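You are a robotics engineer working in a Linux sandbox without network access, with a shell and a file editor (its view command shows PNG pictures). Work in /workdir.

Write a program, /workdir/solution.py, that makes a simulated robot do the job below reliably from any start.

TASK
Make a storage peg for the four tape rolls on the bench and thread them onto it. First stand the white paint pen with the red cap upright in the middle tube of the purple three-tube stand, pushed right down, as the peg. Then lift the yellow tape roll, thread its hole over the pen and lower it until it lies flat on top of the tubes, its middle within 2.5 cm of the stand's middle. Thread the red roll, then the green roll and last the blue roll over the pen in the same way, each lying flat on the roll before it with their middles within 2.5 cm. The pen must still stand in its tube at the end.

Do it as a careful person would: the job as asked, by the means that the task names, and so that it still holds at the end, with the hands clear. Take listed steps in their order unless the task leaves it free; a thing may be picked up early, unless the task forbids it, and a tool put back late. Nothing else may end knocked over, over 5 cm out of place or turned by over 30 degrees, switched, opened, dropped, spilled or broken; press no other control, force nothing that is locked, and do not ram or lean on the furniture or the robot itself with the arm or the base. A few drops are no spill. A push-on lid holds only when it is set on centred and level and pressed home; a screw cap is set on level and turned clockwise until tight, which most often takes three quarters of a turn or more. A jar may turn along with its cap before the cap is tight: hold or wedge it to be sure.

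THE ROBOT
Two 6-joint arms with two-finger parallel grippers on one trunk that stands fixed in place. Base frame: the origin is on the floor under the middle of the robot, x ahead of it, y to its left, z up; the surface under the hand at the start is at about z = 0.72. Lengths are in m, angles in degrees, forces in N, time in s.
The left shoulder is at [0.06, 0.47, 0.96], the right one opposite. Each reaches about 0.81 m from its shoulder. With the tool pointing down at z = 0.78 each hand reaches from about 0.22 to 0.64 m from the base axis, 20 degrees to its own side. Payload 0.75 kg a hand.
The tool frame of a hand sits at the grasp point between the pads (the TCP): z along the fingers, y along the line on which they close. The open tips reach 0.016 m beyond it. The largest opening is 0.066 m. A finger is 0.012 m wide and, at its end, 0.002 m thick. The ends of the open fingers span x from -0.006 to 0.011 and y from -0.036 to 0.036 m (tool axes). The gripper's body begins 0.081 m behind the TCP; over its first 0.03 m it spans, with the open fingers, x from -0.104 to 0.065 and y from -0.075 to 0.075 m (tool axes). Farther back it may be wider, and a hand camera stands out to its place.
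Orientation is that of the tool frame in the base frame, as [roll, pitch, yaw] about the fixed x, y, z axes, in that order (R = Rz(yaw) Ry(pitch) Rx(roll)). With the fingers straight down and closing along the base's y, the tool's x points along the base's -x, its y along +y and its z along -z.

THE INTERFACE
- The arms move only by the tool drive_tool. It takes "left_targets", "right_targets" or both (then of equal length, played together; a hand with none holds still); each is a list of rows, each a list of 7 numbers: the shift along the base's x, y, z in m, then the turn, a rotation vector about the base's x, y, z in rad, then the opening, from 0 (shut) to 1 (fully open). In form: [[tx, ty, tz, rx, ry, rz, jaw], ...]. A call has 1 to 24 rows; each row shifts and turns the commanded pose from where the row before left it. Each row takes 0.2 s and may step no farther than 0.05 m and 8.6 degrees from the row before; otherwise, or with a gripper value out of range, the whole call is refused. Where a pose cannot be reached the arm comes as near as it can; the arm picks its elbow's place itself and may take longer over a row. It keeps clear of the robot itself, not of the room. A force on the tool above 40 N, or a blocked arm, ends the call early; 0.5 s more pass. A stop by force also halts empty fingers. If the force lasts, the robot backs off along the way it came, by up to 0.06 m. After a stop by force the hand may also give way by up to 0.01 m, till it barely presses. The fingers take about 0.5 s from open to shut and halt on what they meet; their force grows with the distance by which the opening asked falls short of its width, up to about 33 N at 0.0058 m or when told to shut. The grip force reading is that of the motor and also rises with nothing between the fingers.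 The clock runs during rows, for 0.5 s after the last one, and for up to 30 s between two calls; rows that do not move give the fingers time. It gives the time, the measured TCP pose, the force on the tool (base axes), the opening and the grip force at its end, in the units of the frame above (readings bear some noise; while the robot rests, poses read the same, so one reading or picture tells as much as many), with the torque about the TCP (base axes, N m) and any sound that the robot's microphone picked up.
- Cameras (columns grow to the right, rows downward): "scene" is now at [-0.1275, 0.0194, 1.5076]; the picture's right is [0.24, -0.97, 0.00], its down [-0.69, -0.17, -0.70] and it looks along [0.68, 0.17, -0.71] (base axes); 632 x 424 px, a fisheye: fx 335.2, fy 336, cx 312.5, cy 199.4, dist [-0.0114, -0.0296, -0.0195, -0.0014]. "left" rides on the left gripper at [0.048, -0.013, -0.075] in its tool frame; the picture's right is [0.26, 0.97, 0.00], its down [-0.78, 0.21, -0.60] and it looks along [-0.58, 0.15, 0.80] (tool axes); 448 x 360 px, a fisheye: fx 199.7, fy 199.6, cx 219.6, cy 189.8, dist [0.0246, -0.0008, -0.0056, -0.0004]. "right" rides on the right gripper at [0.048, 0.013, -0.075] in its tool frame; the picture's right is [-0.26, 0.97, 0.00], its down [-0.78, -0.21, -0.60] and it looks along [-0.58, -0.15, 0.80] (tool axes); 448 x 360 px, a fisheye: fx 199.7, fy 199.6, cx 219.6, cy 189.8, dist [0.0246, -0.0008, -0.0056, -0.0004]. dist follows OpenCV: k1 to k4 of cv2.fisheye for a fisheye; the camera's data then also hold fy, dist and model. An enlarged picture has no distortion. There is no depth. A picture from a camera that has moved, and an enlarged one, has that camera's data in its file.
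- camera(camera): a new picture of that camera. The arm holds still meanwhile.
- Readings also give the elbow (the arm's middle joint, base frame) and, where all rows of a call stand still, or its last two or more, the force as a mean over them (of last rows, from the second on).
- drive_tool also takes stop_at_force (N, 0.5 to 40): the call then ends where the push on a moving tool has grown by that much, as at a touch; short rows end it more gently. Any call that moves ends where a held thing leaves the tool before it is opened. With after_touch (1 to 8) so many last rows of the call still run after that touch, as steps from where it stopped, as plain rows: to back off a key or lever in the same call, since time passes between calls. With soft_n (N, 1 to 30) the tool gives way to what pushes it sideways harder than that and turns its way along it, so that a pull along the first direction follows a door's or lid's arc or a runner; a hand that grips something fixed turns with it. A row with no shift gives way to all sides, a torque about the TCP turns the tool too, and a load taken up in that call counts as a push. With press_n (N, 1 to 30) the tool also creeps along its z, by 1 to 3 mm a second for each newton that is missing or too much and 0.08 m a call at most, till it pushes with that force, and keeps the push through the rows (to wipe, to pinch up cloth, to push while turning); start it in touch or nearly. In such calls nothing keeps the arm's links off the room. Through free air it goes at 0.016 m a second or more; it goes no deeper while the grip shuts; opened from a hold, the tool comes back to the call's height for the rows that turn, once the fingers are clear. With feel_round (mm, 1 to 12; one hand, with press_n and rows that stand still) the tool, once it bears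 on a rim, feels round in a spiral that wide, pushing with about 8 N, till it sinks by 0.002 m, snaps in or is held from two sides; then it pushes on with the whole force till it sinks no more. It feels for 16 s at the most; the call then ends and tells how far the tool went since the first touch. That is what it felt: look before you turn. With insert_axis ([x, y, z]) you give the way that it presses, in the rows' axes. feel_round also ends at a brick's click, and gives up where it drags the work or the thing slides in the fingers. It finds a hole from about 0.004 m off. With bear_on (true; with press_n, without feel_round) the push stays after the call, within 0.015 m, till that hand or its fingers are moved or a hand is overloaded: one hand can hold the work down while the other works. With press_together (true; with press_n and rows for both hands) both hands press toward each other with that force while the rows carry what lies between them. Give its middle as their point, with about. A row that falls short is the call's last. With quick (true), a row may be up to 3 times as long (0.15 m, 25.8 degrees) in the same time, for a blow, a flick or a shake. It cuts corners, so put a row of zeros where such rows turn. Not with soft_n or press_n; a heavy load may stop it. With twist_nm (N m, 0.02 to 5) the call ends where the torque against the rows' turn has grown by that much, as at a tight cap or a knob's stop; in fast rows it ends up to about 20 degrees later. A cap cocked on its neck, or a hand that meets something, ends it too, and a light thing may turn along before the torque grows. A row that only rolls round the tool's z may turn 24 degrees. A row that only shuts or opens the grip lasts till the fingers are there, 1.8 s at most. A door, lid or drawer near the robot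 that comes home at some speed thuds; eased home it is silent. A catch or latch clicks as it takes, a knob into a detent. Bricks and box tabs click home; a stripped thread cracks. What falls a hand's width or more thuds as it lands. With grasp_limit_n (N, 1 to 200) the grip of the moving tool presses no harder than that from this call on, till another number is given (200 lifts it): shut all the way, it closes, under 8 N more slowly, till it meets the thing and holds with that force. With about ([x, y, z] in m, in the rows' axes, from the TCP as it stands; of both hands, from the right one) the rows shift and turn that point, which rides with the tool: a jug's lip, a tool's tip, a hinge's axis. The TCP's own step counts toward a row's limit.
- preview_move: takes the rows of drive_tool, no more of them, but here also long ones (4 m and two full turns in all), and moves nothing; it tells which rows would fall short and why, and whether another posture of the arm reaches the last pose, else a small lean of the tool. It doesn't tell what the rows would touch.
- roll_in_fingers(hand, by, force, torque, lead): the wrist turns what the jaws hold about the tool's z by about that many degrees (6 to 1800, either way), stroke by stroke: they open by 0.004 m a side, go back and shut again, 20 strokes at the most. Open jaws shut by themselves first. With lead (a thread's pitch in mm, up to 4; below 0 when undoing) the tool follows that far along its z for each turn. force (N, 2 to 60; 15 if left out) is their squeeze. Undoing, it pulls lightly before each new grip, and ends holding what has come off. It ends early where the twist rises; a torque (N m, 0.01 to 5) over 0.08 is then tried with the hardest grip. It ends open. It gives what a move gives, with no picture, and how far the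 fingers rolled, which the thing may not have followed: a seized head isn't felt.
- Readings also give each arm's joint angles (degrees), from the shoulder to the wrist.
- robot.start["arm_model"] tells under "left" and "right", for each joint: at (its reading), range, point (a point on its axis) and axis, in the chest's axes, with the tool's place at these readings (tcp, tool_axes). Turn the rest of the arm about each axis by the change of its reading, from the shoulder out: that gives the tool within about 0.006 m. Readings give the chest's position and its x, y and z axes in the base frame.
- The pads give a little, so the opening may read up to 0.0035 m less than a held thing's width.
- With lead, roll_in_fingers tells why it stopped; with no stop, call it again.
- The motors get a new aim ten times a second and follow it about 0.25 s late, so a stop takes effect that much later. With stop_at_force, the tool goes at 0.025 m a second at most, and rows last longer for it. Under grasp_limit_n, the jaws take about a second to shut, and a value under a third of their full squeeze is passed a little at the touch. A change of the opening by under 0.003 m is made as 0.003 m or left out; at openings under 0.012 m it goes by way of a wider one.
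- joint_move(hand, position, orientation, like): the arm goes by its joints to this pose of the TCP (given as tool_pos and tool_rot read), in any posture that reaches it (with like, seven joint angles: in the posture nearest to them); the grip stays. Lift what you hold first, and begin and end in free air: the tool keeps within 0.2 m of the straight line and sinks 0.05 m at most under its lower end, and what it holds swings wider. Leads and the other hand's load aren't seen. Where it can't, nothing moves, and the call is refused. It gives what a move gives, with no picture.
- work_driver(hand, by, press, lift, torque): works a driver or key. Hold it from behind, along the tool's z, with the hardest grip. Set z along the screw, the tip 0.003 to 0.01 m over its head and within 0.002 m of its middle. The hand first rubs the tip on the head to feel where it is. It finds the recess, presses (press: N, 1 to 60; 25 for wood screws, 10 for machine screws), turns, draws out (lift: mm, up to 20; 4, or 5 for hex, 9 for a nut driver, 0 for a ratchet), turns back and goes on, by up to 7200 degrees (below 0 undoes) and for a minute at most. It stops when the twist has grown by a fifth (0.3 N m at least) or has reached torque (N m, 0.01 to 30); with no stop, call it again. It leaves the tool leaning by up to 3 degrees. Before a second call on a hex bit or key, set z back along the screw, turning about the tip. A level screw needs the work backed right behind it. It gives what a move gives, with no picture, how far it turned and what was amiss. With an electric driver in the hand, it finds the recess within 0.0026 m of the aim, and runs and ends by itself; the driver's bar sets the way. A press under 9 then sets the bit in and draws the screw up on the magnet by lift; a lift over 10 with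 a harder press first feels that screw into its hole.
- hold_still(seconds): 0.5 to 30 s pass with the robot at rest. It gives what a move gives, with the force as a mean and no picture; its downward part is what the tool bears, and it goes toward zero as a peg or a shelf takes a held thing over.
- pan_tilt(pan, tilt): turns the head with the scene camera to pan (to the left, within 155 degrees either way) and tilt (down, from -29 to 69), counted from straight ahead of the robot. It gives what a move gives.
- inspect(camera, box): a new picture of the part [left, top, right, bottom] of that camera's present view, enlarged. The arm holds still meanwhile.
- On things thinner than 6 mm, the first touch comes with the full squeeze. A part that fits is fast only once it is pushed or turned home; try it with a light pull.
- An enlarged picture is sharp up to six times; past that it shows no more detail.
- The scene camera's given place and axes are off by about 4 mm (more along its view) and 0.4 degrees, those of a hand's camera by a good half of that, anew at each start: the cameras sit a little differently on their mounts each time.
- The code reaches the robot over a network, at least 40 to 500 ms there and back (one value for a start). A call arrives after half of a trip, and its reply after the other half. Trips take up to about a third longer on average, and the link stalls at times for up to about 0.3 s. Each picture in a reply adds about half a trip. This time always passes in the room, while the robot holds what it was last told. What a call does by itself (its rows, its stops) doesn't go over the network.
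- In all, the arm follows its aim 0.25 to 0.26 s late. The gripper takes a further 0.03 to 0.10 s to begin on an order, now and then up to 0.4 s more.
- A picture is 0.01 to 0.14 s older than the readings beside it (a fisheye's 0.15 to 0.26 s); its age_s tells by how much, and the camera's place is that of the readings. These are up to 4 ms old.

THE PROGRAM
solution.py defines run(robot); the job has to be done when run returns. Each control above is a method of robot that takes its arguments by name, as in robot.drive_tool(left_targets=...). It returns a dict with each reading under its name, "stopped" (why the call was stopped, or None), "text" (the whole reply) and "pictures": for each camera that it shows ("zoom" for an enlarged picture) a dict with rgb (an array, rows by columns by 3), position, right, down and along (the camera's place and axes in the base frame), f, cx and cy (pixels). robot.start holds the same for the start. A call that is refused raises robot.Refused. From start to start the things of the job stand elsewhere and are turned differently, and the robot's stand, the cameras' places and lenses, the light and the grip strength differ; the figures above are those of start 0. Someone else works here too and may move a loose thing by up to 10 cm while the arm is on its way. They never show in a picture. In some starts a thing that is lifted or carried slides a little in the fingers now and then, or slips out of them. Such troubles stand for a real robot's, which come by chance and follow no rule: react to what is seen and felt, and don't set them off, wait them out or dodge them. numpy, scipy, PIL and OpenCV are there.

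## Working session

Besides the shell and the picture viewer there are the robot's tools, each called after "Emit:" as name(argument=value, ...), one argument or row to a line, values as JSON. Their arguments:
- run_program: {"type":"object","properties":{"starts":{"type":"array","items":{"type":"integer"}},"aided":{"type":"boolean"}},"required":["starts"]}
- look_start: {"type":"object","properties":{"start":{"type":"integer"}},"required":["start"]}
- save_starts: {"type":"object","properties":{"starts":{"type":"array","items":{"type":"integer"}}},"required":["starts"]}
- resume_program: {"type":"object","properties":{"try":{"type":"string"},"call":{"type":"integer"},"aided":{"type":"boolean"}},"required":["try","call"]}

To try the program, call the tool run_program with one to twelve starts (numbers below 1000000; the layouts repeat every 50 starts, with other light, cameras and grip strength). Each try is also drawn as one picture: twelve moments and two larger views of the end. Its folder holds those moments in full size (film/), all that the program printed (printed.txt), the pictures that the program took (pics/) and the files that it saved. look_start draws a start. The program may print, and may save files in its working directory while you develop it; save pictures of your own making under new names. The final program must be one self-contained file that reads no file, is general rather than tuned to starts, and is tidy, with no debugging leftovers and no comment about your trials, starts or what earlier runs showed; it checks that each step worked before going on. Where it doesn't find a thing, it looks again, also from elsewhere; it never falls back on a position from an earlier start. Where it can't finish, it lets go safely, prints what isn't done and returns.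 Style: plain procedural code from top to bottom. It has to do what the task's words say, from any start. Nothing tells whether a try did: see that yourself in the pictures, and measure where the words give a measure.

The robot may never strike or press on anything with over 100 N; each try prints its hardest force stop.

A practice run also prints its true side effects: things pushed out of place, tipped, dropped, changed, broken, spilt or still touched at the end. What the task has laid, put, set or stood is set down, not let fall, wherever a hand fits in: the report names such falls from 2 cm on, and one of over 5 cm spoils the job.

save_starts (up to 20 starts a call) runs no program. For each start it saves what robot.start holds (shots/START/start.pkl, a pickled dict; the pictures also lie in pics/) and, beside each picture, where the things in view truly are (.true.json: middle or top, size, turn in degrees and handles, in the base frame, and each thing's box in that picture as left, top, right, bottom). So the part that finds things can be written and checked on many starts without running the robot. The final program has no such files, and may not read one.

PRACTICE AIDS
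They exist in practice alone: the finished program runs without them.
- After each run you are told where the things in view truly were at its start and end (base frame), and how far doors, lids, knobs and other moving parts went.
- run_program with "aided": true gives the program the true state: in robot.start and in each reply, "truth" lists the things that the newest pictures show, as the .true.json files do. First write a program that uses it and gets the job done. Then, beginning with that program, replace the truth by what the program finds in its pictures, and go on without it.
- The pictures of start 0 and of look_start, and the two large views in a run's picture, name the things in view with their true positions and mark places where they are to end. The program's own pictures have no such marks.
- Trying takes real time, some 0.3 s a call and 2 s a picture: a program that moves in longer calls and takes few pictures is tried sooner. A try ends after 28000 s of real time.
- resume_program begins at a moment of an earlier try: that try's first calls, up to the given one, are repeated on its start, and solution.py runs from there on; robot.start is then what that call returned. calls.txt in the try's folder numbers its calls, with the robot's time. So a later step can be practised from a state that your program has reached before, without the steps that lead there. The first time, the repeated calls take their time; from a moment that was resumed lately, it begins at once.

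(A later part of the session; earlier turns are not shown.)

```bash
cd /workdir; sed -n 420,960p core.py; cat dbg.py
```

```text
    for colour, hole, outline in parts:
        if colour != parts[0][0] and (colour or reach > 10):
            continue
        outline = np.vstack([outline, outline[:1]])
        trace = project(pic, carry(pose, outline))
        along = np.r_[0, np.cumsum(norm(np.diff(trace, axis=0), axis=1))]
        spots = np.linspace(0, along[-1] - 1, int(np.clip(along[-1] / 5, 12, 150)), endpoint=False)
        points, ahead = (np.stack([np.interp(spots + lead, along, c) for c in outline.T], 1)
                         for lead in (0, 1))
        pixels = project(pic, carry(pose, points))
        outward = np.sign(cv2.contourArea(np.float32(trace), True)) * (-1 if hole else 1)
        normals = (project(pic, carry(pose, ahead)) - pixels)[:, ::-1] * [outward, -outward]
        normals /= norm(normals, axis=1, keepdims=True) + 1e-12
        lines = pixels[:, None] + steps[:, None] * normals[:, None]
        colours = sample(pic["rgb"], lines)
        within, without = sample(shape, [pixels - 2 * normals, pixels + 3 * normals]) > 0.5
        if colour:
            inside = sample(colour_mask(pic, colour), lines) > 0.5
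            hits = inside[:, 3:-7] & inside[:, 5:-5] & ~inside[:, 6:-4] & ~inside[:, 8:-2]
            open_edge = within & ~without
        else:
            change = colours[:, 7:-3] - colours[:, 4:-6]
            contrast = norm(change, axis=2) + 2 * abs(change[..., 0] - change[..., 2])
            hits = contrast >= np.maximum(contrast.max(1, keepdims=True), 12)
            open_edge = within | (not hole)
        nearest = np.where(hits, abs(steps[5:-5]), np.inf).argmin(1) + 5
        window = nearest[:, None] + np.arange(-4, 5)
        slope = np.take_along_axis(norm(np.diff(colours, axis=1), axis=2) ** 2, window, 1) + 1e-6
        seen = pixels + np.average(steps[window] + 0.25, 1, slope)[:, None] * normals
        good = open_edge & hits.any(1) & np.all((seen > 2) & (seen < size - 3), axis=1)
        found.append(np.c_[points, normals, seen][good])
        sought += open_edge.sum()
    found = np.vstack(found)
    return found[:, :3], found[:, 3:5], found[:, 5:], sought


def misfits(pose, pics, found):
    return np.concatenate([np.sum((project(pic, carry(pose, points)) - seen) * normals, axis=1)
                           for pic, (points, normals, seen, _) in zip(pics, found)])


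def fit(name, guess, pics, shift=0.02, tilt=0.1, yaw=0.3, reaches=(30, 20, 12, 8, 5, 3)):
    """Fit a thing's pose to pictures; shift, tilt and yaw tell how far off the guess may be.

    Gives the pose and the share of the outlines that the pictures bear out.
    """
    trust = np.array([shift] * 3 + [tilt, tilt, yaw]) ** -2.0
    pose = guess
    for reach in reaches:
        found = [edges(name, pose, pic, reach) for pic in pics]
        for sharpness in (4, 6, 8):
            errors, scale = misfits(pose, pics, found), max(0.7, reach / sharpness)
            slopes = np.stack([(misfits(moved(pose, 1e-5 * step), pics, found) - errors) / 1e-5
                               for step in np.eye(6)], 1)
            weighted = slopes.T / (2 * scale * (1 + (errors / scale) ** 2)) ** 2
            pose = moved(pose, -np.linalg.solve(weighted @ slopes + np.diag(trust),
                                                weighted @ errors + trust * between(guess, pose)))
    return pose, np.sum(abs(misfits(pose, pics, found)) < 1.5) / max(sum(f[3] for f in found), 1)


def locate(name, guess, pics, least, **limits):
    """A thing's pose in pictures that may show it some way off a guess; None if it is not there.

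    Least is the share of its outlines that has to show.
    """
    pics = [pic for pic in pics if pic is not None]
    if not pics:
        return None
    starts = [guess] + [matches(name, guess, pic)[0][1] for pic in pics]
    pose, share = max((fit(name, start, pics, **limits) for start in starts), key=lambda r: r[1])
    return pose if share >= least else None


# ---------------------------------------------------------------- finding things

def lying(name, heading, x=0.4, y=0):
    """The pose of a thing that lies on the bench with its middle at x, y, turned to a heading."""
    if name == "pen":
        middle = frame([x, y, BENCH + PEN_RADIUS], yawed(heading) @ turn([0, -np.pi / 2, 0]))
        return middle @ frame(-PEN_LENGTH / 2 * UP)
    return frame([x, y, BENCH + (ROLLS[name][2] / 2 if name in ROLLS else 0)], yawed(heading))


def barrel_shows(pose, pic):
    """The share of the pen's barrel that is whiter than the bench on both sides of it."""
    points = [[0, y, z] for y in (0, -0.018, 0.018) for z in np.linspace(0.008, 0.068, 10)]
    colours = sample(pic["rgb"], project(pic, carry(pose, points)).reshape(3, 10, 2))
    tint = np.ptp(colours, axis=2) / (colours.max(2) + 1)
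    blue = colours[..., 2] / (colours[..., 0] + 1)
    return np.mean((tint[0] < 0.2) & (blue[0] > blue[1:].max(0) + 0.02))


def candidates(name, top):
    """The likeliest poses of a thing in a top view of the bench, the best first."""
    headings = {"pen": range(0, 360, 5), "stand": range(-90, 90, 10)}.get(name, [0])
    scored = [(score * (barrel_shows(pose, top) if name == "pen" else 1), pose)
              for heading in headings for score, pose in matches(name, lying(name, heading), top, 6)]
    poses = []
    for score, pose in sorted(scored, key=lambda match: -match[0]):
        if score > 0.2 and all(norm(between(pose, other)[:3]) > 0.05 for other in poses):
            poses.append(pose)
    return poses[:3]


def search(robot, name, camera):
    """Look over the bench for a thing and check the likeliest places in enlarged pictures."""
    for guess in candidates(name, top_view(whole_view(robot, camera))):
        pose = locate(name, guess, [close_view(robot, camera, {name: guess})], 0.45,
                      shift=0.01, tilt=0.01 if name == "stand" else 0.1)
        if pose is not None:
            known[name] = pose
            return True
    return False


def find(robot, name):
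    """Search with the scene camera, and then with the hands' cameras from several places."""
    if search(robot, name, "scene"):
        return True
    for x, y, lean in ((0.3, 0.1, -25), (0.42, 0.15, 0), (0.36, 0.42, -10)):
        for hand in ("right", "left"):
            jaw[hand] = 1.0
            travel(robot, hand, frame([x, -y * SIDE[hand], 0.93], pointing(20 * SIDE[hand], lean)))
            found = search(robot, name, hand)
            park(robot, hand)
            if found:
                return True
    return search(robot, name, "scene")


def posts(name, pose):
    """A thing as a few upright posts: the middle of each one's top, and the radius of each."""
    if name == "stand":
        parts = [(carry(pose, [[0, y, TUBE_TOP] for y in (-0.045, 0, 0.045)]), [0.04] * 3)]
        parts += [posts(other, pose @ placed[other]) for other in placed]
        return [np.concatenate(column) for column in zip(*parts)]
    if name == "pen":
        return carry(pose, np.outer(np.linspace(0.01, 0.13, 6), UP)) + PEN_RADIUS * UP, [0.013] * 6
    return carry(pose, [ROLLS[name][2] / 2 * UP]), ROLLS[name][:1]


def clutter_mask(top):
    """Where a top view shows things on the bench other than the known ones; x of the bench's front."""
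    colours = np.log(cv2.GaussianBlur(top["rgb"], (0, 0), 1.5) + 8)
    row = int(project(top, known["stand"][:3, 3])[0, 1])
    change = colours - np.median(colours[row - 20:row + 30, 160:480], axis=(0, 1))
    contrast = cv2.morphologyEx(colours[..., 2], cv2.MORPH_GRADIENT, np.ones((3, 3)))
    mask = np.float32((np.ptp(change, axis=2) > 0.11) | (change.mean(2) < -0.55) | (contrast > 0.2))
    last_row = np.flatnonzero(mask[:, 160:480].mean(1) < 0.5).max(initial=row)
    mask[last_row - 10:] = 0
    for name, pose in known.items():
        for point, radius in zip(*posts(name, pose)):
            ends = np.int32(project(top, [point, [*point[:2], BENCH]]))
            cv2.line(mask, *ends.tolist(), 0, int(900 * max(radius + 0.01, 0.04)))
    mask = cv2.morphologyEx(mask, cv2.MORPH_CLOSE, np.ones((5, 5)))
    return cv2.morphologyEx(mask, cv2.MORPH_OPEN, np.ones((7, 7))), 0.8 - last_row / 400


def survey(name):
    """Note where the rolls other than the named one lie, and what else stands on the bench.

    A cell counts as filled if it and all the cells under it are in line with some clutter.
    Gives the x of the bench's front.
    """
    top = top_view(views["scene"])
    for other in set(ROLLS) - {name, *placed}:
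        score, known[other] = matches(other, lying(other, 0), top)[0]
        if score < 0.5:
            del known[other]
    pixels = project(top, CELLS.reshape(-1, 3)).reshape(len(CELLS), -1, 2)
    mask, front = clutter_mask(top)
    in_line = sample(mask, pixels).reshape(room.shape) > 0.5
    filled = np.logical_and.accumulate(in_line, axis=2) & (CELLS[..., 2] < BENCH + 0.115)
    room[:] = 0.01 * distance_transform_edt(~filled) - 0.003
    return front


def stand_views(robot, hand, things):
    """Pictures of the stand and some things by the scene camera and a hand's camera.

    The stand's pose is taken anew from the first, and the hand camera's pose from the stand.
    """
    scene = close_view(robot, "scene", {"stand": known["stand"], **things})
    stand = locate("stand", known["stand"], [scene], 0.5, tilt=0.003)
    if stand is not None:
        known["stand"] = stand
    elif not search(robot, "stand", "scene"):
        return []
    side = close_view(robot, hand, {"stand": known["stand"], **things})
    stand = locate("stand", known["stand"], [side], 0.5)
    if stand is None:
        return [scene]
    return [scene, {**side, "pose": known["stand"] @ inv(stand) @ side["pose"]}]


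# ---------------------------------------------------------------- grips and places

def grip_on(name, lean, side):
    """The tool's pose in the frame of a thing that it holds.

    Side tells on which side a roll is held by its wall, or which way round the pen is held.
    """
    if name == "pen":
        axes = turn([0, np.pi / 2, 0]) @ pointing(0, lean) @ yawed(90 - 90 * side)
        tip = np.array([0.001 - PEN_RADIUS, 0, PEN_GRIP])
        return frame(tip - axes @ [0.011 if side * lean > 0 else -0.006, 0, 0.016], axes)
    radius, core, height = ROLLS[name]
    axes = pointing(0, lean)
    tip = np.array([0.2 * height * np.tan(np.radians(lean)), side * (radius + core - 0.005) / 2,
                    0.002 - height / 2])
    return frame(tip - axes @ [0.011 if lean > 0 else -0.006, 0, 0.016], axes)


def seat(name):
    """Where a thing's origin is to end."""
    if name == "pen":
        return carry(known["stand"], TUBE_FLOOR * UP)
    heights = [size[2] for size in ROLLS.values()][:list(ROLLS).index(name) + 1]
    return carry(known["stand"], (TUBE_TOP + sum(heights) - heights[-1] / 2) * UP)


def over_stand(name):
    """Where a thing's origin waits, clear of the stand and the pen, before it is lowered."""
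    height = TUBE_TOP + 0.035 if name == "pen" else TUBE_FLOOR + PEN_LENGTH + 0.06
    return carry(known["stand"], height * UP)


def lie_of(name, pose, heading):
    """A lying thing's frame for a grip: a roll's x to the heading, the pen's x upward."""
    side = unit(np.cross(pose[:3, 2], UP if name == "pen" else yawed(heading)[:, 0]))
    return frame(pose[:3, 3], np.c_[np.cross(side, pose[:3, 2]), side, pose[:3, 2]])


def hover(grasp, back, height):
    return raised(grasp @ frame(-back * UP), height)


def gap_to(points, names):
    """The least distance of some points from the clutter and the named things."""
    cells = np.clip(np.int32((points - CELLS[0, 0, 0]) / 0.01 + 0.5), 0, np.array(room.shape) - 1)
    gaps = [room[tuple(cells.T)].min()]
    for tops, radii in (posts(name, known[name]) for name in names):
        apart = points[:, None] - tops
        gaps.append(np.maximum(norm(apart[..., :2], axis=2) - radii, apart[..., 2]).min())
    return min(gaps)


def trouble(hand, pose, names):
    """How awkward a tool pose is and how close to the deck and other things; 100 is too much."""
    points = carry(pose, GRIPPER)
    deck = np.maximum(points[:, 0] - DECK_FRONT, points[:, 2] - DECK_TOP).min() - 0.008
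    gap = min(deck, gap_to(points, names))
    beyond = np.max((points[:, 0] - pose[0, 3])[points[:, 2] < BENCH + 0.1], initial=0)
    return (strain(hand, pose) + (max(0.02 - gap, 0) / 0.012) ** 2 + 15 * (gap < 0)
            + 100 * (deck < 0) + (max(beyond - 0.04, 0) / 0.03) ** 2)


def on_stand(name, pose):
    """Whether a thing is in the middle tube or round the pen, however well it sits."""
    return norm((pose[:3, 3] - seat(name))[:2]) < 0.03 and pose[2, 3] > seat(name)[2] - 0.006


def best_pick(name, pose, hand, grip):
    """The trouble of taking a lying thing by a grip, and the heading at which it is least."""
    others = set(known) - {name, "stand" if on_stand(name, pose) else name}
    options = []
    for heading in [0] if name == "pen" else SIDE[hand] * np.arange(-40, 111, 10):
        grasp = lie_of(name, pose, heading) @ grip
        repeats = sum(norm(old[:3] - grasp[:3]) < 0.5 and norm(old[:, 3] - grasp[:, 3]) < 0.03
                      for old in tried)
        options.append((trouble(hand, grasp, others) + trouble(hand, hover(grasp, 0.03, 0.04), others)
                        + strain(hand, at_height(grasp, CARRY_HEIGHT)) + 3 * repeats
                        + abs(heading - 50 * SIDE[hand]) / 100, heading))
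    return min(options)


def best_put(name, hand, grip):
    """The trouble of bringing a held thing to its seat, and its axes with which it is least."""
    others = set(known) - {name, "stand"}
    facing = np.degrees(np.arctan2(grip[1, 2], grip[0, 2]))
    options = []
    for heading in np.arange(20, 111, 5):
        axes = yawed(SIDE[hand] * heading - facing)
        options.append((trouble(hand, frame(seat(name), axes) @ grip, others)
                        + strain(hand, frame(over_stand(name), axes) @ grip)
                        + ((heading - 65) / 50) ** 2, axes))
    return min(options, key=lambda option: option[0])


def ways_to_seat(name):
    """Each hand and grip that can bring a thing to its seat: trouble, hand, grip, its axes there."""
    ways = []
    for hand in SIDE:
        for lean, cost in PEN_LEANS if name == "pen" else ROLL_LEANS:
            for side in (1, -1) if name == "pen" else (-SIDE[hand],):
                grip = grip_on(name, lean, side)
                more, axes = best_put(name, hand, grip)
                if more < 100:
                    ways.append((cost + more, hand, grip, axes))
    return ways


def plan(name, pose, ways):
    """The best way to take a thing from a pose to its seat: trouble, hand, grip, heading, axes."""
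    options = [(np.inf, None, None, None, None)]
    for cost, hand, grip, axes in ways:
        more, heading = best_pick(name, pose, hand, grip)
        options.append((cost + more, hand, grip, heading, axes))
    return min(options, key=lambda option: option[0])


def plan_shift(name, ways, front, limit):
< truncated 40 characters > be taken well: hand, grip, heading and its new pose.

    None if all the ways are more trouble than the limit.
    """
    others = set(known) - {name}
    spots = [lying(name, heading, x, y) for x in np.arange(front + 0.05, known["stand"][0, 3], 0.025)
             for y in np.arange(-0.3, 0.31, 0.03)
             for heading in (range(-90, 91, 30) if name == "pen" else [0])]
    start = posts(name, known[name])[0].mean(0)
    options = []
    for spot in spots:
        points, radii = posts(name, spot)
        gap = gap_to(points * [1, 1, 0], others) - radii[0]
        if gap > 0.012 and points[:, 0].max() < known["stand"][0, 3] + 0.02:
            options.append((10 * norm(points.mean(0) - start) + (max(0.04 - gap, 0) / 0.015) ** 2, spot))
    picks = [(*best_pick(name, known[name], hand, grip), hand, grip) for hand in SIDE
             for grip in (grip_on(name, lean, side) for lean in (-15, 20) for side in (1, -1))]
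    best = (limit, None)
    for cost, spot in sorted(options, key=lambda option: option[0]):
        if cost > best[0]:
            break
        cost += plan(name, spot, ways)[0]
        for more, heading, hand, grip in picks:
            if cost + more < best[0]:
                put, turned = best_pick(name, spot, hand, grip)
                if cost + more + put < best[0]:
                    best = (cost + more + put, (hand, grip, heading, lie_of(name, spot, turned)))
    return best[1]


def watch(robot, hand):
    """Bring a hand's camera to where it sees the stand past its open fingers."""
    target = carry(known["stand"], 0.075 * UP)
    options = []
    for heading in SIDE[hand] * np.arange(50, 111, 10):
        axes = pointing(heading, 45)
        eye = target - 0.27 * axes @ unit(np.array([-0.06, -0.02 * SIDE[hand], 1]))
        goal = frame(eye - axes @ views[hand]["pose"][:3, 3], axes)
        options.append((strain(hand, goal) + ((abs(heading) - 70) / 50) ** 2, goal))
    goal = min(options, key=lambda option: option[0])[1]
    jaw[hand] = 1.0
    if norm(between(tool_pose(hand), goal)[:3]) > 0.03:
        travel(robot, hand, goal)


# ---------------------------------------------------------------- the steps

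def let_go(robot, hand, opening):
    """Open the fingers and draw them up and out."""
    set_opening(robot, hand, opening)
    move(robot, hand, hover(tool_pose(hand), 0.015, 0.045), 0.008)


def pick_up(robot, name, hand, grip, heading):
    """Close in on a lying thing by the hand's own camera and grip it."""
    pose = lie_of(name, known.pop(name), heading)
    expected = pose[:3, 3]
    tried.append(pose @ grip)
    opening = NARROW_OPENING if gap_to(carry(pose @ grip, GRIPPER), known) > 0.004 else TIGHT_OPENING
    jaw[hand] = TIGHT_OPENING / FULL_OPENING if on_stand(name, pose) else 1.0
    if not travel(robot, hand, hover(pose @ grip, 0.04, 0)):
        return False
    for back, height, margin in ((0.04, 0.05, 45), (0.015, 0.025, 18)):
        if not settle(robot, hand, hover(pose @ grip, back, height), 0.02, 0.005, 0.006):
            return False
        pose = locate(name, pose, [close_view(robot, hand, {name: pose}, margin)], 0.45)
        if pose is None or norm((pose[:3, 3] - expected)[:2]) > 0.042:
            return False
        pose = lie_of(name, pose, heading)
        if trouble(hand, pose @ grip, ()) >= 100:
            known[name] = pose
            return False
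    set_opening(robot, hand, opening)
    grasp = pose @ grip
    if (settle(robot, hand, raised(grasp, 0.012), 0.008, opening / 11, 0.004)
            and touch_down(robot, hand, grasp[2, 3] - 0.006, 4)):
        set_opening(robot, hand, 0)
    if not holding(hand):
        let_go(robot, hand, opening)
    return holding(hand)


def lay_down(robot, hand, goal, height):
    """Carry a held thing at a height to a tool pose at which it rests on the bench, and let go."""
    if (travel(robot, hand, goal, 0.025, height)
            and settle(robot, hand, raised(goal, 0.018), 0.015, 0.004, 0.004)):
        touch_down(robot, hand, goal[2, 3] - 0.02, 4)
    let_go(robot, hand, NARROW_OPENING)


def shift_over(robot, name, hand, grip, heading, spot):
    """Lay a thing at another spot on the bench."""
    if pick_up(robot, name, hand, grip, heading):
        goal = spot @ grip
        lay_down(robot, hand, raised(goal, min(tool_pose(hand)[2, 3] - goal[2, 3], 0.012)),
                 CARRY_HEIGHT if placed else BENCH + 0.1)


def next_place(name, place, tool):
    """Where the origin of a held thing may go next on its way down; None if it may touch down.

    A roll is led a little toward the hand, which leaves its inner finger room beside the pen.
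    """
    toward_hand = unit((carry(tool, -0.05 * UP) - place) * [1, 1, 0])
    goal = seat(name) + (0 if name == "pen" else 0.003) * toward_hand
    height, miss = place[2] - goal[2], norm((place - goal)[:2])
    if name == "pen":
        mouth = TUBE_TOP - TUBE_FLOOR
        if height < mouth - 0.005 and miss < 0.008:
            return None
        if miss < 0.0015 and mouth + 0.001 < height < mouth + 0.012:
            return goal + (mouth - 0.014) * UP
        return goal + (mouth + (0.006 if miss < 0.006 else 0.018)) * UP
    top = carry(known["stand"] @ placed["pen"], PEN_LENGTH * UP)
    if place[2] > top[2] and norm((place - top)[:2]) > 0.007:
        return top + 0.035 * UP
    return None if miss < 0.004 and height < 0.015 else goal + 0.008 * UP


def lower(robot, name, hand, grip):
    """Steer a held thing down onto its seat, measuring it before each move."""
    touched = False
    for _ in range(14):
        watch(robot, OTHER[hand])
        guess = tool_pose(hand) @ inv(grip)
        pose = locate(name, guess, stand_views(robot, OTHER[hand], {name: guess}), 0.3, tilt=0.2)
        if pose is None or not holding(hand):
            return False
        grip = inv(pose) @ tool_pose(hand)
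        offset = pose[:3, 3] - seat(name)
        if touched and offset[2] < 0.005 and norm(offset[:2]) < 0.008:
            return True
        place = next_place(name, pose[:3, 3], tool_pose(hand))
        touched = place is None
        if touched:
            lowest = tool_pose(hand)[2, 3] - offset[2] - 0.004
            went = touch_down(robot, hand, lowest, 5 if name == "pen" else 2.5)
        else:
            goals = {yaw: frame(place, yawed(yaw) @ upright(pose)) @ grip for yaw in range(-40, 41, 10)}
            goal = goals[min(goals, key=lambda yaw: trouble(hand, goals[yaw], ()) + abs(yaw) / 4)]
            went = trouble(hand, goal, ()) < 100 and settle(robot, hand, goal, 0.007)
        if not went:
            return False
    return False


def bring(robot, name, hand, grip, axes):
    """Carry a held thing to its seat and let go of it there; failing that, put it back."""
    source, goal = tool_pose(hand), frame(over_stand(name), axes) @ grip
    if travel(robot, hand, goal, 0.025, goal[2, 3]) and lower(robot, name, hand, grip):
        let_go(robot, hand, NARROW_OPENING if name == "pen" else reading[hand + "_gripper_width"] + 0.011)
        return True
    if holding(hand):
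        lay_down(robot, hand, source, CARRY_HEIGHT)
    return False


def check(robot, name, hand):
    """Look with a hand's camera and the scene camera: does a thing sit well, does the pen stand?"""
    watch(robot, hand)
    pics = stand_views(robot, hand, {name: frame(seat(name)), "cap": frame(seat("pen"))})
    park(robot, hand)
    pose = locate(name, frame(seat(name)), pics, 0.45, tilt=0.2)
    if pose is None or not on_stand(name, pose):
        return False, False
    known[name] = pose
    offset = pose[:3, 3] - seat(name)
    sits = offset[2] < 0.007 and norm(offset[:2]) < 0.015 and tilt_of(pose) < (12 if name == "pen" else 4)
    if name == "pen":
        return sits, sits
    cap = locate("cap", known["stand"] @ placed["pen"], pics, 0.2)
    if cap is None or not on_stand("pen", cap):
        return sits, False
    placed["pen"] = inv(known["stand"]) @ cap
    return sits, True


def put_in_place(robot, name):
    """Take a thing to its seat until it is seen to sit well; gives what is amiss, if anything."""
    known.pop(name, None)
    for _ in range(10):
        for hand in SIDE:
            park(robot, hand)
        if not find(robot, "stand"):
            return "the stand was not found"
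        if name not in known and not find(robot, name):
            return "it was not found"
        front = survey(name)
        ways = ways_to_seat(name)
        cost, hand, grip, heading, axes = plan(name, known[name], ways)
        shift = plan_shift(name, ways, front, min(cost, 100)) if cost > 15 else None
        if shift is not None:
            shift_over(robot, name, *shift)
        elif cost >= 100:
            del known[name]
        elif pick_up(robot, name, hand, grip, heading):
            set_down = bring(robot, name, hand, grip, axes)
            park(robot, hand)
            sits, pen_stands = check(robot, name, OTHER[hand])
            if set_down and not (sits and pen_stands):
                sits, pen_stands = check(robot, name, hand)
            if sits and (set_down or name == "pen"):
                placed[name] = inv(known["stand"]) @ known.pop(name)
                return None if pen_stands else "the pen is no longer seen to stand in its tube"
    return "it could not be brought to its place"


def run(robot):
    reading.update(robot.start)
    for hand in SIDE:
        way[hand], jaw[hand] = np.zeros(6), 1.0
        whole_view(robot, hand)
    reading.update(robot.pan_tilt(pan=3, tilt=54))
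    steps = ["pen", *ROLLS]
    for number, name in enumerate(steps):
        amiss = put_in_place(robot, name)
        if amiss:
            for hand in SIDE:
                park(robot, hand)
            print(f"Stopped at the {name if name == 'pen' else name + ' roll'}: {amiss}.")
            print("Not done:", ", ".join(steps[number:]))
            return
    print("The pen stands in the middle tube with the four rolls round it.")


# ======== practice-only logging ========
import pickle as _pk, time as _time
np.set_printoptions(precision=1, suppress=True, linewidth=200)
_LOG=[]; _T={'truth':None,'n':0,'fits':[],'ev':[]}
def _truth(name):
    T=_T['truth'] or []
    if name in('pen','cap'):
        c=[t for t in T if t['name']=='paint pen cap' and abs(t['centre'][1])<0.5]; b=[t for t in T if t['name']=='paint pen' and abs(t['centre'][1])<0.5]
        return [(t['centre'],t['tilt']) for t in b+c]
    if name=='stand': return [t['top'] for t in T if 'well' in t['name']]
    return [(t['centre'],t['tilt']) for t in T if t['name']==('masking tape' if name=='blue' else 'tape roll')]
class _R:
    def __init__(s,r): s._r=r; s.start=r.start; s.Refused=r.Refused
    def __getattr__(s,k):
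        f=getattr(s._r,k)
        def g(**kw):
            _T['n']+=1
            try: r=f(**kw)
            except s.Refused as e:
                print('REFUSED',k,e); _T['ev'].append(f'REFUSED#{_T["n"]}'); raise
            if r.get('truth'): _T['truth']=r['truth']
            if k=='drive_tool':
                h='left' if 'left_targets' in kw else 'right'
                print(f"   #{_T['n']} t{r['time_s']} {h[0]} n{len(kw[h+'_targets'])} p{r[h+'_tool_pos']} q{[round(x) for x in r[h+'_joint angles']]} F{r[h+'_contact_force']} w{r[h+'_gripper_width']}"+(' press' if 'press_n' in kw else '')+(f" STOP {r['stopped']}" if r['stopped'] else ''))
                extra=[l for l in r['text'].split('\n') if not l.startswith(('left_','right_','time_s','chest','head')) and 'joints allow' not in l and 'stops so far' not in l]
                if extra: print('   TEXT',extra); _T['ev'].append(f'TEXT#{_T["n"]}')
                if r['stopped']: _T['ev'].append(f'STOP#{_T["n"]}')
            return r
        return g
_picture=picture
def picture(data):
    p=_picture(data); p['id']=_T['n']; return p
_SL={}
def _slim(p):
    if p['id'] not in _SL: _SL[p['id']]=cv2.imencode('.png',np.uint8(p['rgb']))[1]
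    return {k:(_SL[p['id']] if k=='rgb' else np.copy(v) if k=='pose' else v) for k,v in p.items() if k not in COLOURS}
def _ps(T): return f"{np.round(T[:3,3]*1000,1)} ax{np.round(T[:3,2]*57.3,1)}"
_fit=fit
def fit(name,guess,pics,**kw):
    r=_fit(name,guess,pics,**kw); _T['fits'].append(r); return r
_locate=locate
def locate(name,guess,pics,least,**kw):
    _T['fits']=[]
    r=_locate(name,guess,pics,least,**kw)
    pics=[p for p in pics if p is not None]
    if not _T['fits']:
        print(' locate',name,'no pictures'); return r
    pose,sup=max(_T['fits'],key=lambda f:f[1])
    _LOG.append(dict(name=name,guess=guess,pose=pose,sup=sup,least=least,pics=[_slim(p) for p in pics],kw=kw,truth=_T['truth'],stand=known.get('stand'),placed=dict(placed)))
    ids=[p['id'] for p in pics]; bad='' if r is not None else ' REJECTED'
    if r is None: _T['ev'].append(f'rej-{name}#{ids[0]}')
    if name!='stand' and (kw.get('tilt')==0.2 or name=='cap'):
        st=_truth('stand'); tr=_truth(name); n='pen' if name=='cap' else name
        s=f"MEASURE {ids} {name} sup {sup:.2f}{bad} off {(pose[:3,3]-seat(n))*1000} ax {pose[:2,2]*57.3} dguess {(pose[:3,3]-guess[:3,3])*1000}"
        if st and tr:
            base=np.array(st[0])+[0,0,seat(n)[2]-seat('pen')[2]]
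            if n=='pen':
                z=0.0615 if name=='pen' else 0.115; t=tr[0 if name=='pen' else -1]
                s+=f" TRUE {(np.array(t[0])-base)*1000} tilt {t[1]} ERR {(carry(pose,[0,0,z])-seat(n)-np.array(t[0])+base)*1000}"
            else:
                t=min(tr,key=lambda t:norm(np.array(t[0])-base-(pose[:3,3]-seat(name)))); s+=f" tilt {t[1]} ERR {(pose[:3,3]-seat(n)-np.array(t[0])+base)*1000}"
        print(s)
    else: print(f" {ids} locate {name} sup {sup:.2f}{bad} {_ps(pose)} d{between(guess,pose)*[1000,1000,1000,57.3,57.3,57.3]}")
    return r
def _wrap(n):
    f=globals()[n]
    def g(*a,**k):
        args=[x for x in a if isinstance(x,(str,int,float,np.integer))]
        print(f">{n} {args} call {_T['n']}")
        r=f(*a,**k)
        print(f"<{n} {r if not isinstance(r,(tuple,np.ndarray)) else [x if np.ndim(x)==0 else _ps(x) for x in r]}")
        if r is False or (n=='check' and not all(r)) or n in('shift_over','lay_down'): _T['ev'].append(f"{n}({args[0] if args else ''})#{_T['n']}")
        return r
    globals()[n]=g
for _n in ('pick_up','lower','put_in_place','find','lay_down','shift_over','plan_shift','check','bring'):
    if _n in globals(): _wrap(_n)
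_pick_up=pick_up
def pick_up(robot,name,hand,grip,heading):
    print('GRIP',name,hand,'z',grip[:3,2].round(2).tolist(),'x',grip[:3,0].round(2).tolist(),'heading',heading,'cost',round(best_pick(name,known[name],hand,grip)[0],1))
    return _pick_up(robot,name,hand,grip,heading)
_run=run
def run(robot):
    t0=_time.time()
    try: _run(_R(robot))
    finally:
        _pk.dump(_LOG,open('log.pkl','wb'))
        print('\n'.join(['.'*300]*6))
        print('EVENTS',list(placed),_T['ev'],'real',round(_time.time()-t0),'cpu',round(_time.process_time()))
```

```bash
cd /workdir; cp core.py core_v4.py; sed -i 's/np.arange(front + 0.05, known/np.arange(front + 0.06, known/' core.py; grep -n "front + 0.06" core.py; cat core.py dbg.py > solution.py; python3 -c "import solution"
```

```text
737:    spots = [lying(name, heading, x, y) for x in np.arange(front + 0.06, known["stand"][0, 3], 0.025)
```

Emit:
run_program(
  starts=[39,23,20,29,38,1,3,33],
  aided=true,
)

```text
start 39: the program ran to its end; ended at 287 s after 237 calls; force stops 0; side effects: none; picture: runs/022_start39/film.png
truly, at the start (base frame, m): paint pen middle [0.359, 0.08, 0.728], turned -90.0 degrees; paint pen stand middle well top [0.471, 0.132, 0.728], turned 90.0 degrees; tape roll middle [0.39, 0.284, 0.73], turned 124.0 degrees; assembly bench top [0.71, 0.05, 0.72], turned 0.0 degrees; tape roll middle [0.405, -0.084, 0.73], turned -95.0 degrees; tape roll middle [0.543, 0.307, 0.73], turned 100.0 degrees; masking tape middle [0.395, -0.221, 0.726], turned 88.0 degrees; paint pen stand middle [0.471, 0.132, 0.744], turned 90.0 degrees; paint pen cap middle [0.305, 0.08, 0.728], turned -90.0 degrees; printed mount middle [0.61, 0.215, 0.729], turned -88.0 degrees; paint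 pot cap middle [0.675, 0.325, 0.772], turned -92.0 degrees; paint pot middle [0.675, 0.325, 0.747], turned -92.0 degrees; printed mount middle [0.67, 0.22, 0.729], turned -95.0 degrees; ball bearing middle [0.605, -0.085, 0.723], turned -92.0 degrees; idler wheel middle [0.612, 0.0, 0.729], turned -88.0 degrees; paint pot cap middle [0.725, 0.295, 0.772], turned -88.0 degrees
truly, at the end (base frame, m): paint pen middle [0.477, 0.131, 0.789], turned 3.0 degrees; paint pen stand middle well top [0.474, 0.13, 0.728], turned 90.0 degrees; tape roll middle [0.479, 0.135, 0.778], turned 121.0 degrees; assembly bench top [0.71, 0.05, 0.72], turned 0.0 degrees; tape roll middle [0.48, 0.133, 0.798], turned -138.0 degrees; tape roll middle [0.479, 0.132, 0.818], turned 87.0 degrees; masking tape middle [0.477, 0.133, 0.834], turned 42.0 degrees; sponge middle [0.44, -0.68, 0.736]; paint pen middle [0.54, -0.661, 0.728], turned 0.0 degrees; game turret middle [0.54, 0.7, 0.748], turned -95.0 degrees; printed vase middle [0.651, 0.471, 0.765], turned 20.0 degrees; game turret middle [0.48, 0.76, 0.748], turned -88.0 degrees; paint pen cap middle [0.477, 0.131, 0.843], turned 3.0 degrees; printed vase middle [0.652, 0.58, 0.765], turned 0.0 degrees; test cube middle [0.63, -0.57, 0.73], turned -88.0 degrees; paint pen cap middle [0.54, -0.715, 0.729], turned 0.0 degrees
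truly, parts that move: insert press power switch turns from 0 (shut) to 24 (open) degrees: -0 at the start, -0 to -0 on the way, -0 at the end; bench scale tare button slides from 0 (shut) to 3 (open) mm: -0 at the start, -0 to -0 on the way, -0 at the end
] ax[-0.6 -0.  57.3] d[ 0.  -0.1 -0.1 -0.  -0.  -0.1]
 [236] locate stand sup 0.96 [462.9 127.7 710.8] ax[ 1.1 -1.7 57.3] d[-17.5   0.7 -11.6   1.6   1.8  -3.2]
   #237 t286.8 l n11 p[0.329, 0.4808, 0.9836] q[-5, -21, 0, 126, 3, 66, -21] F[13.8, 1.5, 1.1] w0.0658
MEASURE [235, 236] blue sup 0.97 off [2.8 2.3 0.2] ax [0.  0.1] dguess [2.8 2.3 0.2] tilt 0 ERR [-0.2 -0.7  0.2]
MEASURE [235, 236] cap sup 1.00 off [ 2.9  1.4 -0.5] ax [-1.  -0.3] dguess [ 0.2 -0.3  0.1] TRUE [  3.   1. 115.] tilt 0 ERR [-2.1 -0.1 -0.5]
<check [np.True_, True]
<put_in_place None
The pen stands in the middle tube with the four rolls round it.
............................................................................................................................................................................................................................................................................................................
............................................................................................................................................................................................................................................................................................................
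............................................................................................................................................................................................................................................................................................................
............................................................................................................................................................................................................................................................................................................
............................................................................................................................................................................................................................................................................................................
............................................................................................................................................................................................................................................................................................................
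EVENTS ['pen', 'yellow', 'red', 'green', 'blue'] [] real 505 cpu 21

start 23: the program ran to its end; ended at 354 s after 261 calls; force stops 0; side effects: none; picture: runs/022_start23/film.png
truly, at the start (base frame, m): paint pen middle [0.359, 0.08, 0.728], turned -90.0 degrees; paint pen stand middle well top [0.518, 0.115, 0.728], turned 90.0 degrees; tape roll middle [0.392, 0.294, 0.73], turned -66.0 degrees; assembly bench top [0.71, 0.05, 0.72], turned 0.0 degrees; tape roll middle [0.4, -0.1, 0.73], turned 0.0 degrees; tape roll middle [0.526, 0.374, 0.73], turned -31.0 degrees; masking tape middle [0.515, -0.188, 0.726], turned 83.0 degrees; printed mount middle [0.61, 0.215, 0.729], turned -88.0 degrees; paint pot cap middle [0.675, 0.325, 0.772], turned -92.0 degrees; paint pen stand middle [0.518, 0.115, 0.744], turned 90.0 degrees; paint pen cap middle [0.305, 0.08, 0.728], turned -90.0 degrees; paint pot middle [0.675, 0.325, 0.747], turned -92.0 degrees; printed mount middle [0.67, 0.22, 0.729], turned -95.0 degrees; paint pot cap middle [0.725, 0.295, 0.772], turned -88.0 degrees; paint pot cap middle [0.73, 0.35, 0.772], turned -95.0 degrees; printed vase middle [0.651, 0.471, 0.765], turned 20.0 degrees
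truly, at the end (base frame, m): paint pen middle [0.52, 0.114, 0.789], turned 12.0 degrees; paint pen stand middle well top [0.519, 0.115, 0.728], turned 90.0 degrees; tape roll middle [0.521, 0.118, 0.778], turned -55.0 degrees; assembly bench top [0.71, 0.05, 0.72], turned 0.0 degrees; tape roll middle [0.521, 0.113, 0.798], turned -40.0 degrees; tape roll middle [0.522, 0.115, 0.818], turned -43.0 degrees; masking tape middle [0.524, 0.113, 0.834], turned 153.0 degrees; sponge middle [0.44, -0.68, 0.736]; game turret middle [0.54, 0.7, 0.748], turned -95.0 degrees; paint pen middle [0.54, -0.661, 0.728], turned 0.0 degrees; printed vase middle [0.651, 0.471, 0.765], turned 20.0 degrees; game turret middle [0.48, 0.76, 0.748], turned -88.0 degrees; printed vase middle [0.652, 0.58, 0.765], turned 0.0 degrees; test cube middle [0.63, -0.57, 0.73], turned -88.0 degrees; leather key tag middle [0.63, -0.38, 0.722], turned -88.0 degrees; paint pen cap middle [0.54, -0.715, 0.729], turned 0.0 degrees
truly, parts that move: insert press power switch turns from 0 (shut) to 24 (open) degrees: -0 at the start, -0 to -0 on the way, -0 at the end; bench scale tare button slides from 0 (shut) to 3 (open) mm: -0 at the start, -0 to -0 on the way, -0 at the end; insert press ram slides from 0 (shut) to 58 (open) mm: -0 at the start, -0 to -0 on the way, -0 at the end
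517.5 104.4 727.1] ax[ 2.5  2.7 57.2] d[ 3.2 -7.4  3.2 -2.5  3.1  1.5]
   #261 t353.8 l n11 p[0.3276, 0.4782, 0.9854] q[-4, -21, 0, 126, 3, 66, -21] F[13.3, -0.2, 1.2] w0.066
MEASURE [259, 260] blue sup 0.97 off [ 5.2 -2.   0.2] ax [-0.   0.3] dguess [ 5.2 -2.   0.2] tilt 0 ERR [ 0.2 -0.   0.2]
MEASURE [259, 260] cap sup 0.97 off [ 1.1 -1.2 -0.9] ax [-0.7  0.3] dguess [-0.1 -1.4  0.3] TRUE [ 1. -1. 61.] tilt 0 ERR [-1.3  0.4 53.1]
<check [np.True_, True]
<put_in_place None
The pen stands in the middle tube with the four rolls round it.
............................................................................................................................................................................................................................................................................................................
............................................................................................................................................................................................................................................................................................................
............................................................................................................................................................................................................................................................................................................
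............................................................................................................................................................................................................................................................................................................
............................................................................................................................................................................................................................................................................................................
............................................................................................................................................................................................................................................................................................................
EVENTS ['pen', 'yellow', 'red', 'green', 'blue'] ['pick_up(red)#105', 'pick_up(red)#114', 'lay_down(right)#138', 'shift_over(red)#138'] real 533 cpu 27

start 20: the program ran to its end; ended at 277 s after 213 calls; force stops 0; side effects: none; picture: runs/022_start20/film.png
truly, at the start (base frame, m): paint pen middle [0.359, -0.02, 0.728], turned -90.0 degrees; paint pen stand middle well top [0.502, -0.096, 0.728], turned 90.0 degrees; tape roll middle [0.403, 0.205, 0.73], turned -176.0 degrees; assembly bench top [0.71, -0.05, 0.72], turned 0.0 degrees; tape roll middle [0.372, -0.184, 0.73], turned -9.0 degrees; tape roll middle [0.487, 0.346, 0.73], turned -158.0 degrees; masking tape middle [0.5, -0.25, 0.726], turned 0.0 degrees; paint pen stand middle [0.502, -0.096, 0.744], turned 90.0 degrees; printed mount middle [0.61, 0.115, 0.729], turned -88.0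 degrees; paint pot cap middle [0.675, 0.225, 0.772], turned -92.0 degrees; paint pen cap middle [0.305, -0.02, 0.728], turned -90.0 degrees; paint pot middle [0.675, 0.225, 0.747], turned -92.0 degrees; printed vase middle [0.651, 0.371, 0.765], turned 20.0 degrees; printed mount middle [0.67, 0.12, 0.729], turned -95.0 degrees; ball bearing middle [0.605, -0.185, 0.723], turned -92.0 degrees; paint pot cap middle [0.725, 0.195, 0.772], turned -88.0 degrees
truly, at the end (base frame, m): paint pen middle [0.505, -0.093, 0.789], turned 168.0 degrees; paint pen stand middle well top [0.504, -0.094, 0.728], turned 90.0 degrees; tape roll middle [0.507, -0.091, 0.778], turned 105.0 degrees; assembly bench top [0.71, -0.05, 0.72], turned 0.0 degrees; tape roll middle [0.51, -0.098, 0.798], turned 65.0 degrees; tape roll middle [0.503, -0.097, 0.818], turned -132.0 degrees; masking tape middle [0.509, -0.096, 0.834], turned -2.0 degrees; game turret middle [0.48, 0.66, 0.748], turned -88.0 degrees; game turret middle [0.54, 0.6, 0.748], turned -95.0 degrees; printed vase middle [0.652, 0.48, 0.765], turned 0.0 degrees; badge front middle [0.612, -0.385, 0.723], turned -88.0 degrees; leather key tag middle [0.63, -0.48, 0.722], turned -88.0 degrees; printed vase middle [0.651, 0.371, 0.765], turned 20.0 degrees; toy rocket middle [0.63, 0.62, 0.757], turned -95.0 degrees; sponge middle [0.44, -0.78, 0.736]; badge back middle [0.612, -0.3, 0.723], turned -88.0 degrees
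truly, parts that move: insert press power switch turns from 0 (shut) to 24 (open) degrees: -0 at the start, -0 to -0 on the way, -0 at the end; bench scale tare button slides from 0 (shut) to 3 (open) mm: -0 at the start, -0 to -0 on the way, -0 at the end
57.3] d[ 0.  0. -0.  0. -0.  0.]
 [212] locate stand sup 0.93 [493.3 -91.7 730.9] ax[ 5.7  4.3 56.8] d[-11.5   7.2  10.2  -3.9   6.5   4.2]
   #213 t277.2 l n13 p[0.3324, 0.4797, 0.9907] q[-5, -21, 0, 126, 4, 66, -22] F[11.0, 1.9, 2.1] w0.066
MEASURE [211, 212] blue sup 0.97 off [ 4.8 -2.1  0.1] ax [0.  0.3] dguess [ 4.8 -2.1  0.1] tilt 0 ERR [-0.2 -0.1  0.1]
MEASURE [211, 212] cap sup 1.00 off [ 0.3  1.5 -0.9] ax [-0.7  0.2] dguess [ 1.4 -0.8 -0. ] TRUE [ 1.  1. 61.] tilt 0 ERR [-2.1  0.9 53.1]
<check [np.True_, True]
<put_in_place None
The pen stands in the middle tube with the four rolls round it.
............................................................................................................................................................................................................................................................................................................
............................................................................................................................................................................................................................................................................................................
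............................................................................................................................................................................................................................................................................................................
............................................................................................................................................................................................................................................................................................................
............................................................................................................................................................................................................................................................................................................
............................................................................................................................................................................................................................................................................................................
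EVENTS ['pen', 'yellow', 'red', 'green', 'blue'] ['pick_up(red)#100'] real 457 cpu 19

start 29: the program ran to its end; ended at 371 s after 238 calls; force stops 0; side effects: none; picture: runs/022_start29/film.png
truly, at the start (base frame, m): paint pen middle [0.259, 0.03, 0.728], turned -90.0 degrees; paint pen stand middle well top [0.379, 0.067, 0.728], turned 90.0 degrees; tape roll middle [0.27, 0.237, 0.73], turned 164.0 degrees; assembly bench top [0.61, 0.0, 0.72], turned 0.0 degrees; tape roll middle [0.255, -0.105, 0.73], turned 3.0 degrees; tape roll middle [0.396, 0.325, 0.73], turned 175.0 degrees; masking tape middle [0.356, -0.229, 0.726], turned 88.0 degrees; paint pen stand middle [0.379, 0.067, 0.744], turned 90.0 degrees; idler wheel middle [0.512, -0.05, 0.729], turned -88.0 degrees; paint pen cap middle [0.205, 0.03, 0.728], turned -90.0 degrees; ball bearing middle [0.505, -0.135, 0.723], turned -92.0 degrees; printed mount middle [0.51, 0.165, 0.729], turned -88.0 degrees; paint pot cap middle [0.575, 0.275, 0.772], turned -92.0 degrees; ball bearing middle [0.545, -0.15, 0.723], turned -88.0 degrees; idler wheel middle [0.58, -0.03, 0.729], turned -95.0 degrees; ball bearing middle [0.58, -0.13, 0.723], turned -95.0 degrees
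truly, at the end (base frame, m): paint pen middle [0.377, 0.068, 0.789], turned -4.0 degrees; paint pen stand middle well top [0.379, 0.067, 0.728], turned 90.0 degrees; tape roll middle [0.381, 0.069, 0.778], turned -162.0 degrees; assembly bench top [0.61, 0.0, 0.72], turned 0.0 degrees; tape roll middle [0.379, 0.068, 0.798], turned -6.0 degrees; tape roll middle [0.381, 0.07, 0.818], turned 162.0 degrees; masking tape middle [0.376, 0.065, 0.834], turned 84.0 degrees; game turret middle [0.44, 0.65, 0.748], turned -95.0 degrees; printed vase middle [0.552, 0.53, 0.765], turned 0.0 degrees; printed vase middle [0.551, 0.421, 0.765], turned 20.0 degrees; game turret middle [0.38, 0.71, 0.748], turned -88.0 degrees; leather key tag middle [0.53, -0.43, 0.722], turned -88.0 degrees; badge front middle [0.512, -0.335, 0.723], turned -88.0 degrees; sponge middle [0.34, -0.73, 0.736]; test cube middle [0.53, -0.62, 0.73], turned -88.0 degrees; toy rocket middle [0.53, 0.67, 0.757], turned -95.0 degrees
truly, parts that move: bench scale tare button slides from 0 (shut) to 3 (open) mm: -0 at the start, -0 to -0 on the way, -0 at the end; insert press power switch turns from 0 (shut) to 24 (open) degrees: -0 at the start, -0 to -0 on the way, -0 at the end
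9 -0.7]
   #238 t370.9 l n13 p[0.3281, 0.4802, 0.9788] q[-5, -21, 0, 127, 4, 64, -22] F[12.5, -0.5, -0.2] w0.066
MEASURE [236, 237] blue sup 0.94 off [-2.2 -1.8 -0.3] ax [ 0.2 -0.3] dguess [-2.2 -1.8 -0.3] tilt 0 ERR [ 0.8  0.2 -0.3]
MEASURE [236, 237] cap sup 1.00 off [-1.   1.8 -1. ] ax [-1.  -0.4] dguess [ 0.7  0.1 -0.5] TRUE [-2.  1. 61.] tilt 0 ERR [-1.1  0.  52.9]
<check [np.True_, True]
<put_in_place None
The pen stands in the middle tube with the four rolls round it.
............................................................................................................................................................................................................................................................................................................
............................................................................................................................................................................................................................................................................................................
............................................................................................................................................................................................................................................................................................................
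............................................................................................................................................................................................................................................................................................................
............................................................................................................................................................................................................................................................................................................
............................................................................................................................................................................................................................................................................................................
EVENTS ['pen', 'yellow', 'red', 'green', 'blue'] ['rej-pen#9', 'rej-pen#10', 'rej-pen#11', 'rej-pen#14', 'rej-pen#15', 'rej-pen#16', 'lay_down(left)#43', 'shift_over(pen)#43', 'pick_up(yellow)#93'] real 558 cpu 21

start 38: the program ran to its end; ended at 401 s after 237 calls; force stops 0; side effects: none; picture: runs/022_start38/film.png
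truly, at the start (base frame, m): paint pen middle [0.259, -0.02, 0.728], turned -90.0 degrees; paint pen stand middle well top [0.373, 0.014, 0.728], turned 90.0 degrees; tape roll middle [0.296, 0.189, 0.73], turned -68.0 degrees; assembly bench top [0.61, -0.05, 0.72], turned 0.0 degrees; tape roll middle [0.333, -0.192, 0.73], turned 179.0 degrees; tape roll middle [0.417, 0.34, 0.73], turned -127.0 degrees; masking tape middle [0.358, -0.309, 0.726], turned -175.0 degrees; paint pen stand middle [0.373, 0.014, 0.744], turned 90.0 degrees; printed mount middle [0.51, 0.115, 0.729], turned -88.0 degrees; paint pot cap middle [0.575, 0.225, 0.772], turned -92.0 degrees; printed mount middle [0.57, 0.12, 0.729], turned -95.0 degrees; paint pot middle [0.575, 0.225, 0.747], turned -92.0 degrees; paint pot cap middle [0.625, 0.195, 0.772], turned -88.0 degrees; brass insert middle [0.575, 0.04, 0.726], turned -95.0 degrees; insert press power switch middle [0.62, 0.072, 0.752], turned to -0.0 degrees (shut 0.0, open 24.0); paint pot cap middle [0.63, 0.25, 0.772], turned -95.0 degrees
truly, at the end (base frame, m): paint pen middle [0.372, 0.012, 0.789], turned -176.0 degrees; paint pen stand middle well top [0.373, 0.014, 0.728], turned 90.0 degrees; tape roll middle [0.378, 0.014, 0.778], turned -65.0 degrees; assembly bench top [0.61, -0.05, 0.72], turned 0.0 degrees; tape roll middle [0.376, 0.013, 0.798], turned -168.0 degrees; tape roll middle [0.377, 0.015, 0.818], turned -137.0 degrees; masking tape middle [0.376, 0.01, 0.834], turned -166.0 degrees; game turret middle [0.44, 0.6, 0.748], turned -95.0 degrees; game turret middle [0.38, 0.66, 0.748], turned -88.0 degrees; printed vase middle [0.552, 0.48, 0.765], turned 0.0 degrees; printed vase middle [0.551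, 0.371, 0.765], turned 20.0 degrees; leather key tag middle [0.53, -0.48, 0.722], turned -88.0 degrees; badge front middle [0.512, -0.385, 0.723], turned -88.0 degrees; toy rocket middle [0.53, 0.62, 0.757], turned -95.0 degrees; leather key tag middle [0.58, -0.475, 0.722], turned -95.0 degrees; badge back middle [0.512, -0.3, 0.723], turned -88.0 degrees
truly, parts that move: insert press power switch turns from 0 (shut) to 24 (open) degrees: -0 at the start, -0 to -0 on the way, -0 at the end
2.3   9.5 717.7] ax[ 1.8 -0.2 57.3] d[-10.2   2.7  -6.6   0.4   2.6  -0.4]
   #237 t400.5 l n13 p[0.3283, 0.4824, 0.9844] q[-5, -21, 0, 127, 4, 65, -22] F[11.7, 1.0, 1.7] w0.066
MEASURE [235, 236] blue sup 0.86 off [ 4.  -3.7 -0.4] ax [0.4 0.1] dguess [ 4.  -3.7 -0.4] tilt 0 ERR [ 1.   0.3 -0.5]
MEASURE [235, 236] cap sup 0.88 off [-0.1 -2.  -0.1] ax [-1.3  0. ] dguess [ 0.9  0.5 -0.1] TRUE [-1. -2. 61.] tilt 0 ERR [-1.7  0.1 53.9]
<check [np.True_, True]
<put_in_place None
The pen stands in the middle tube with the four rolls round it.
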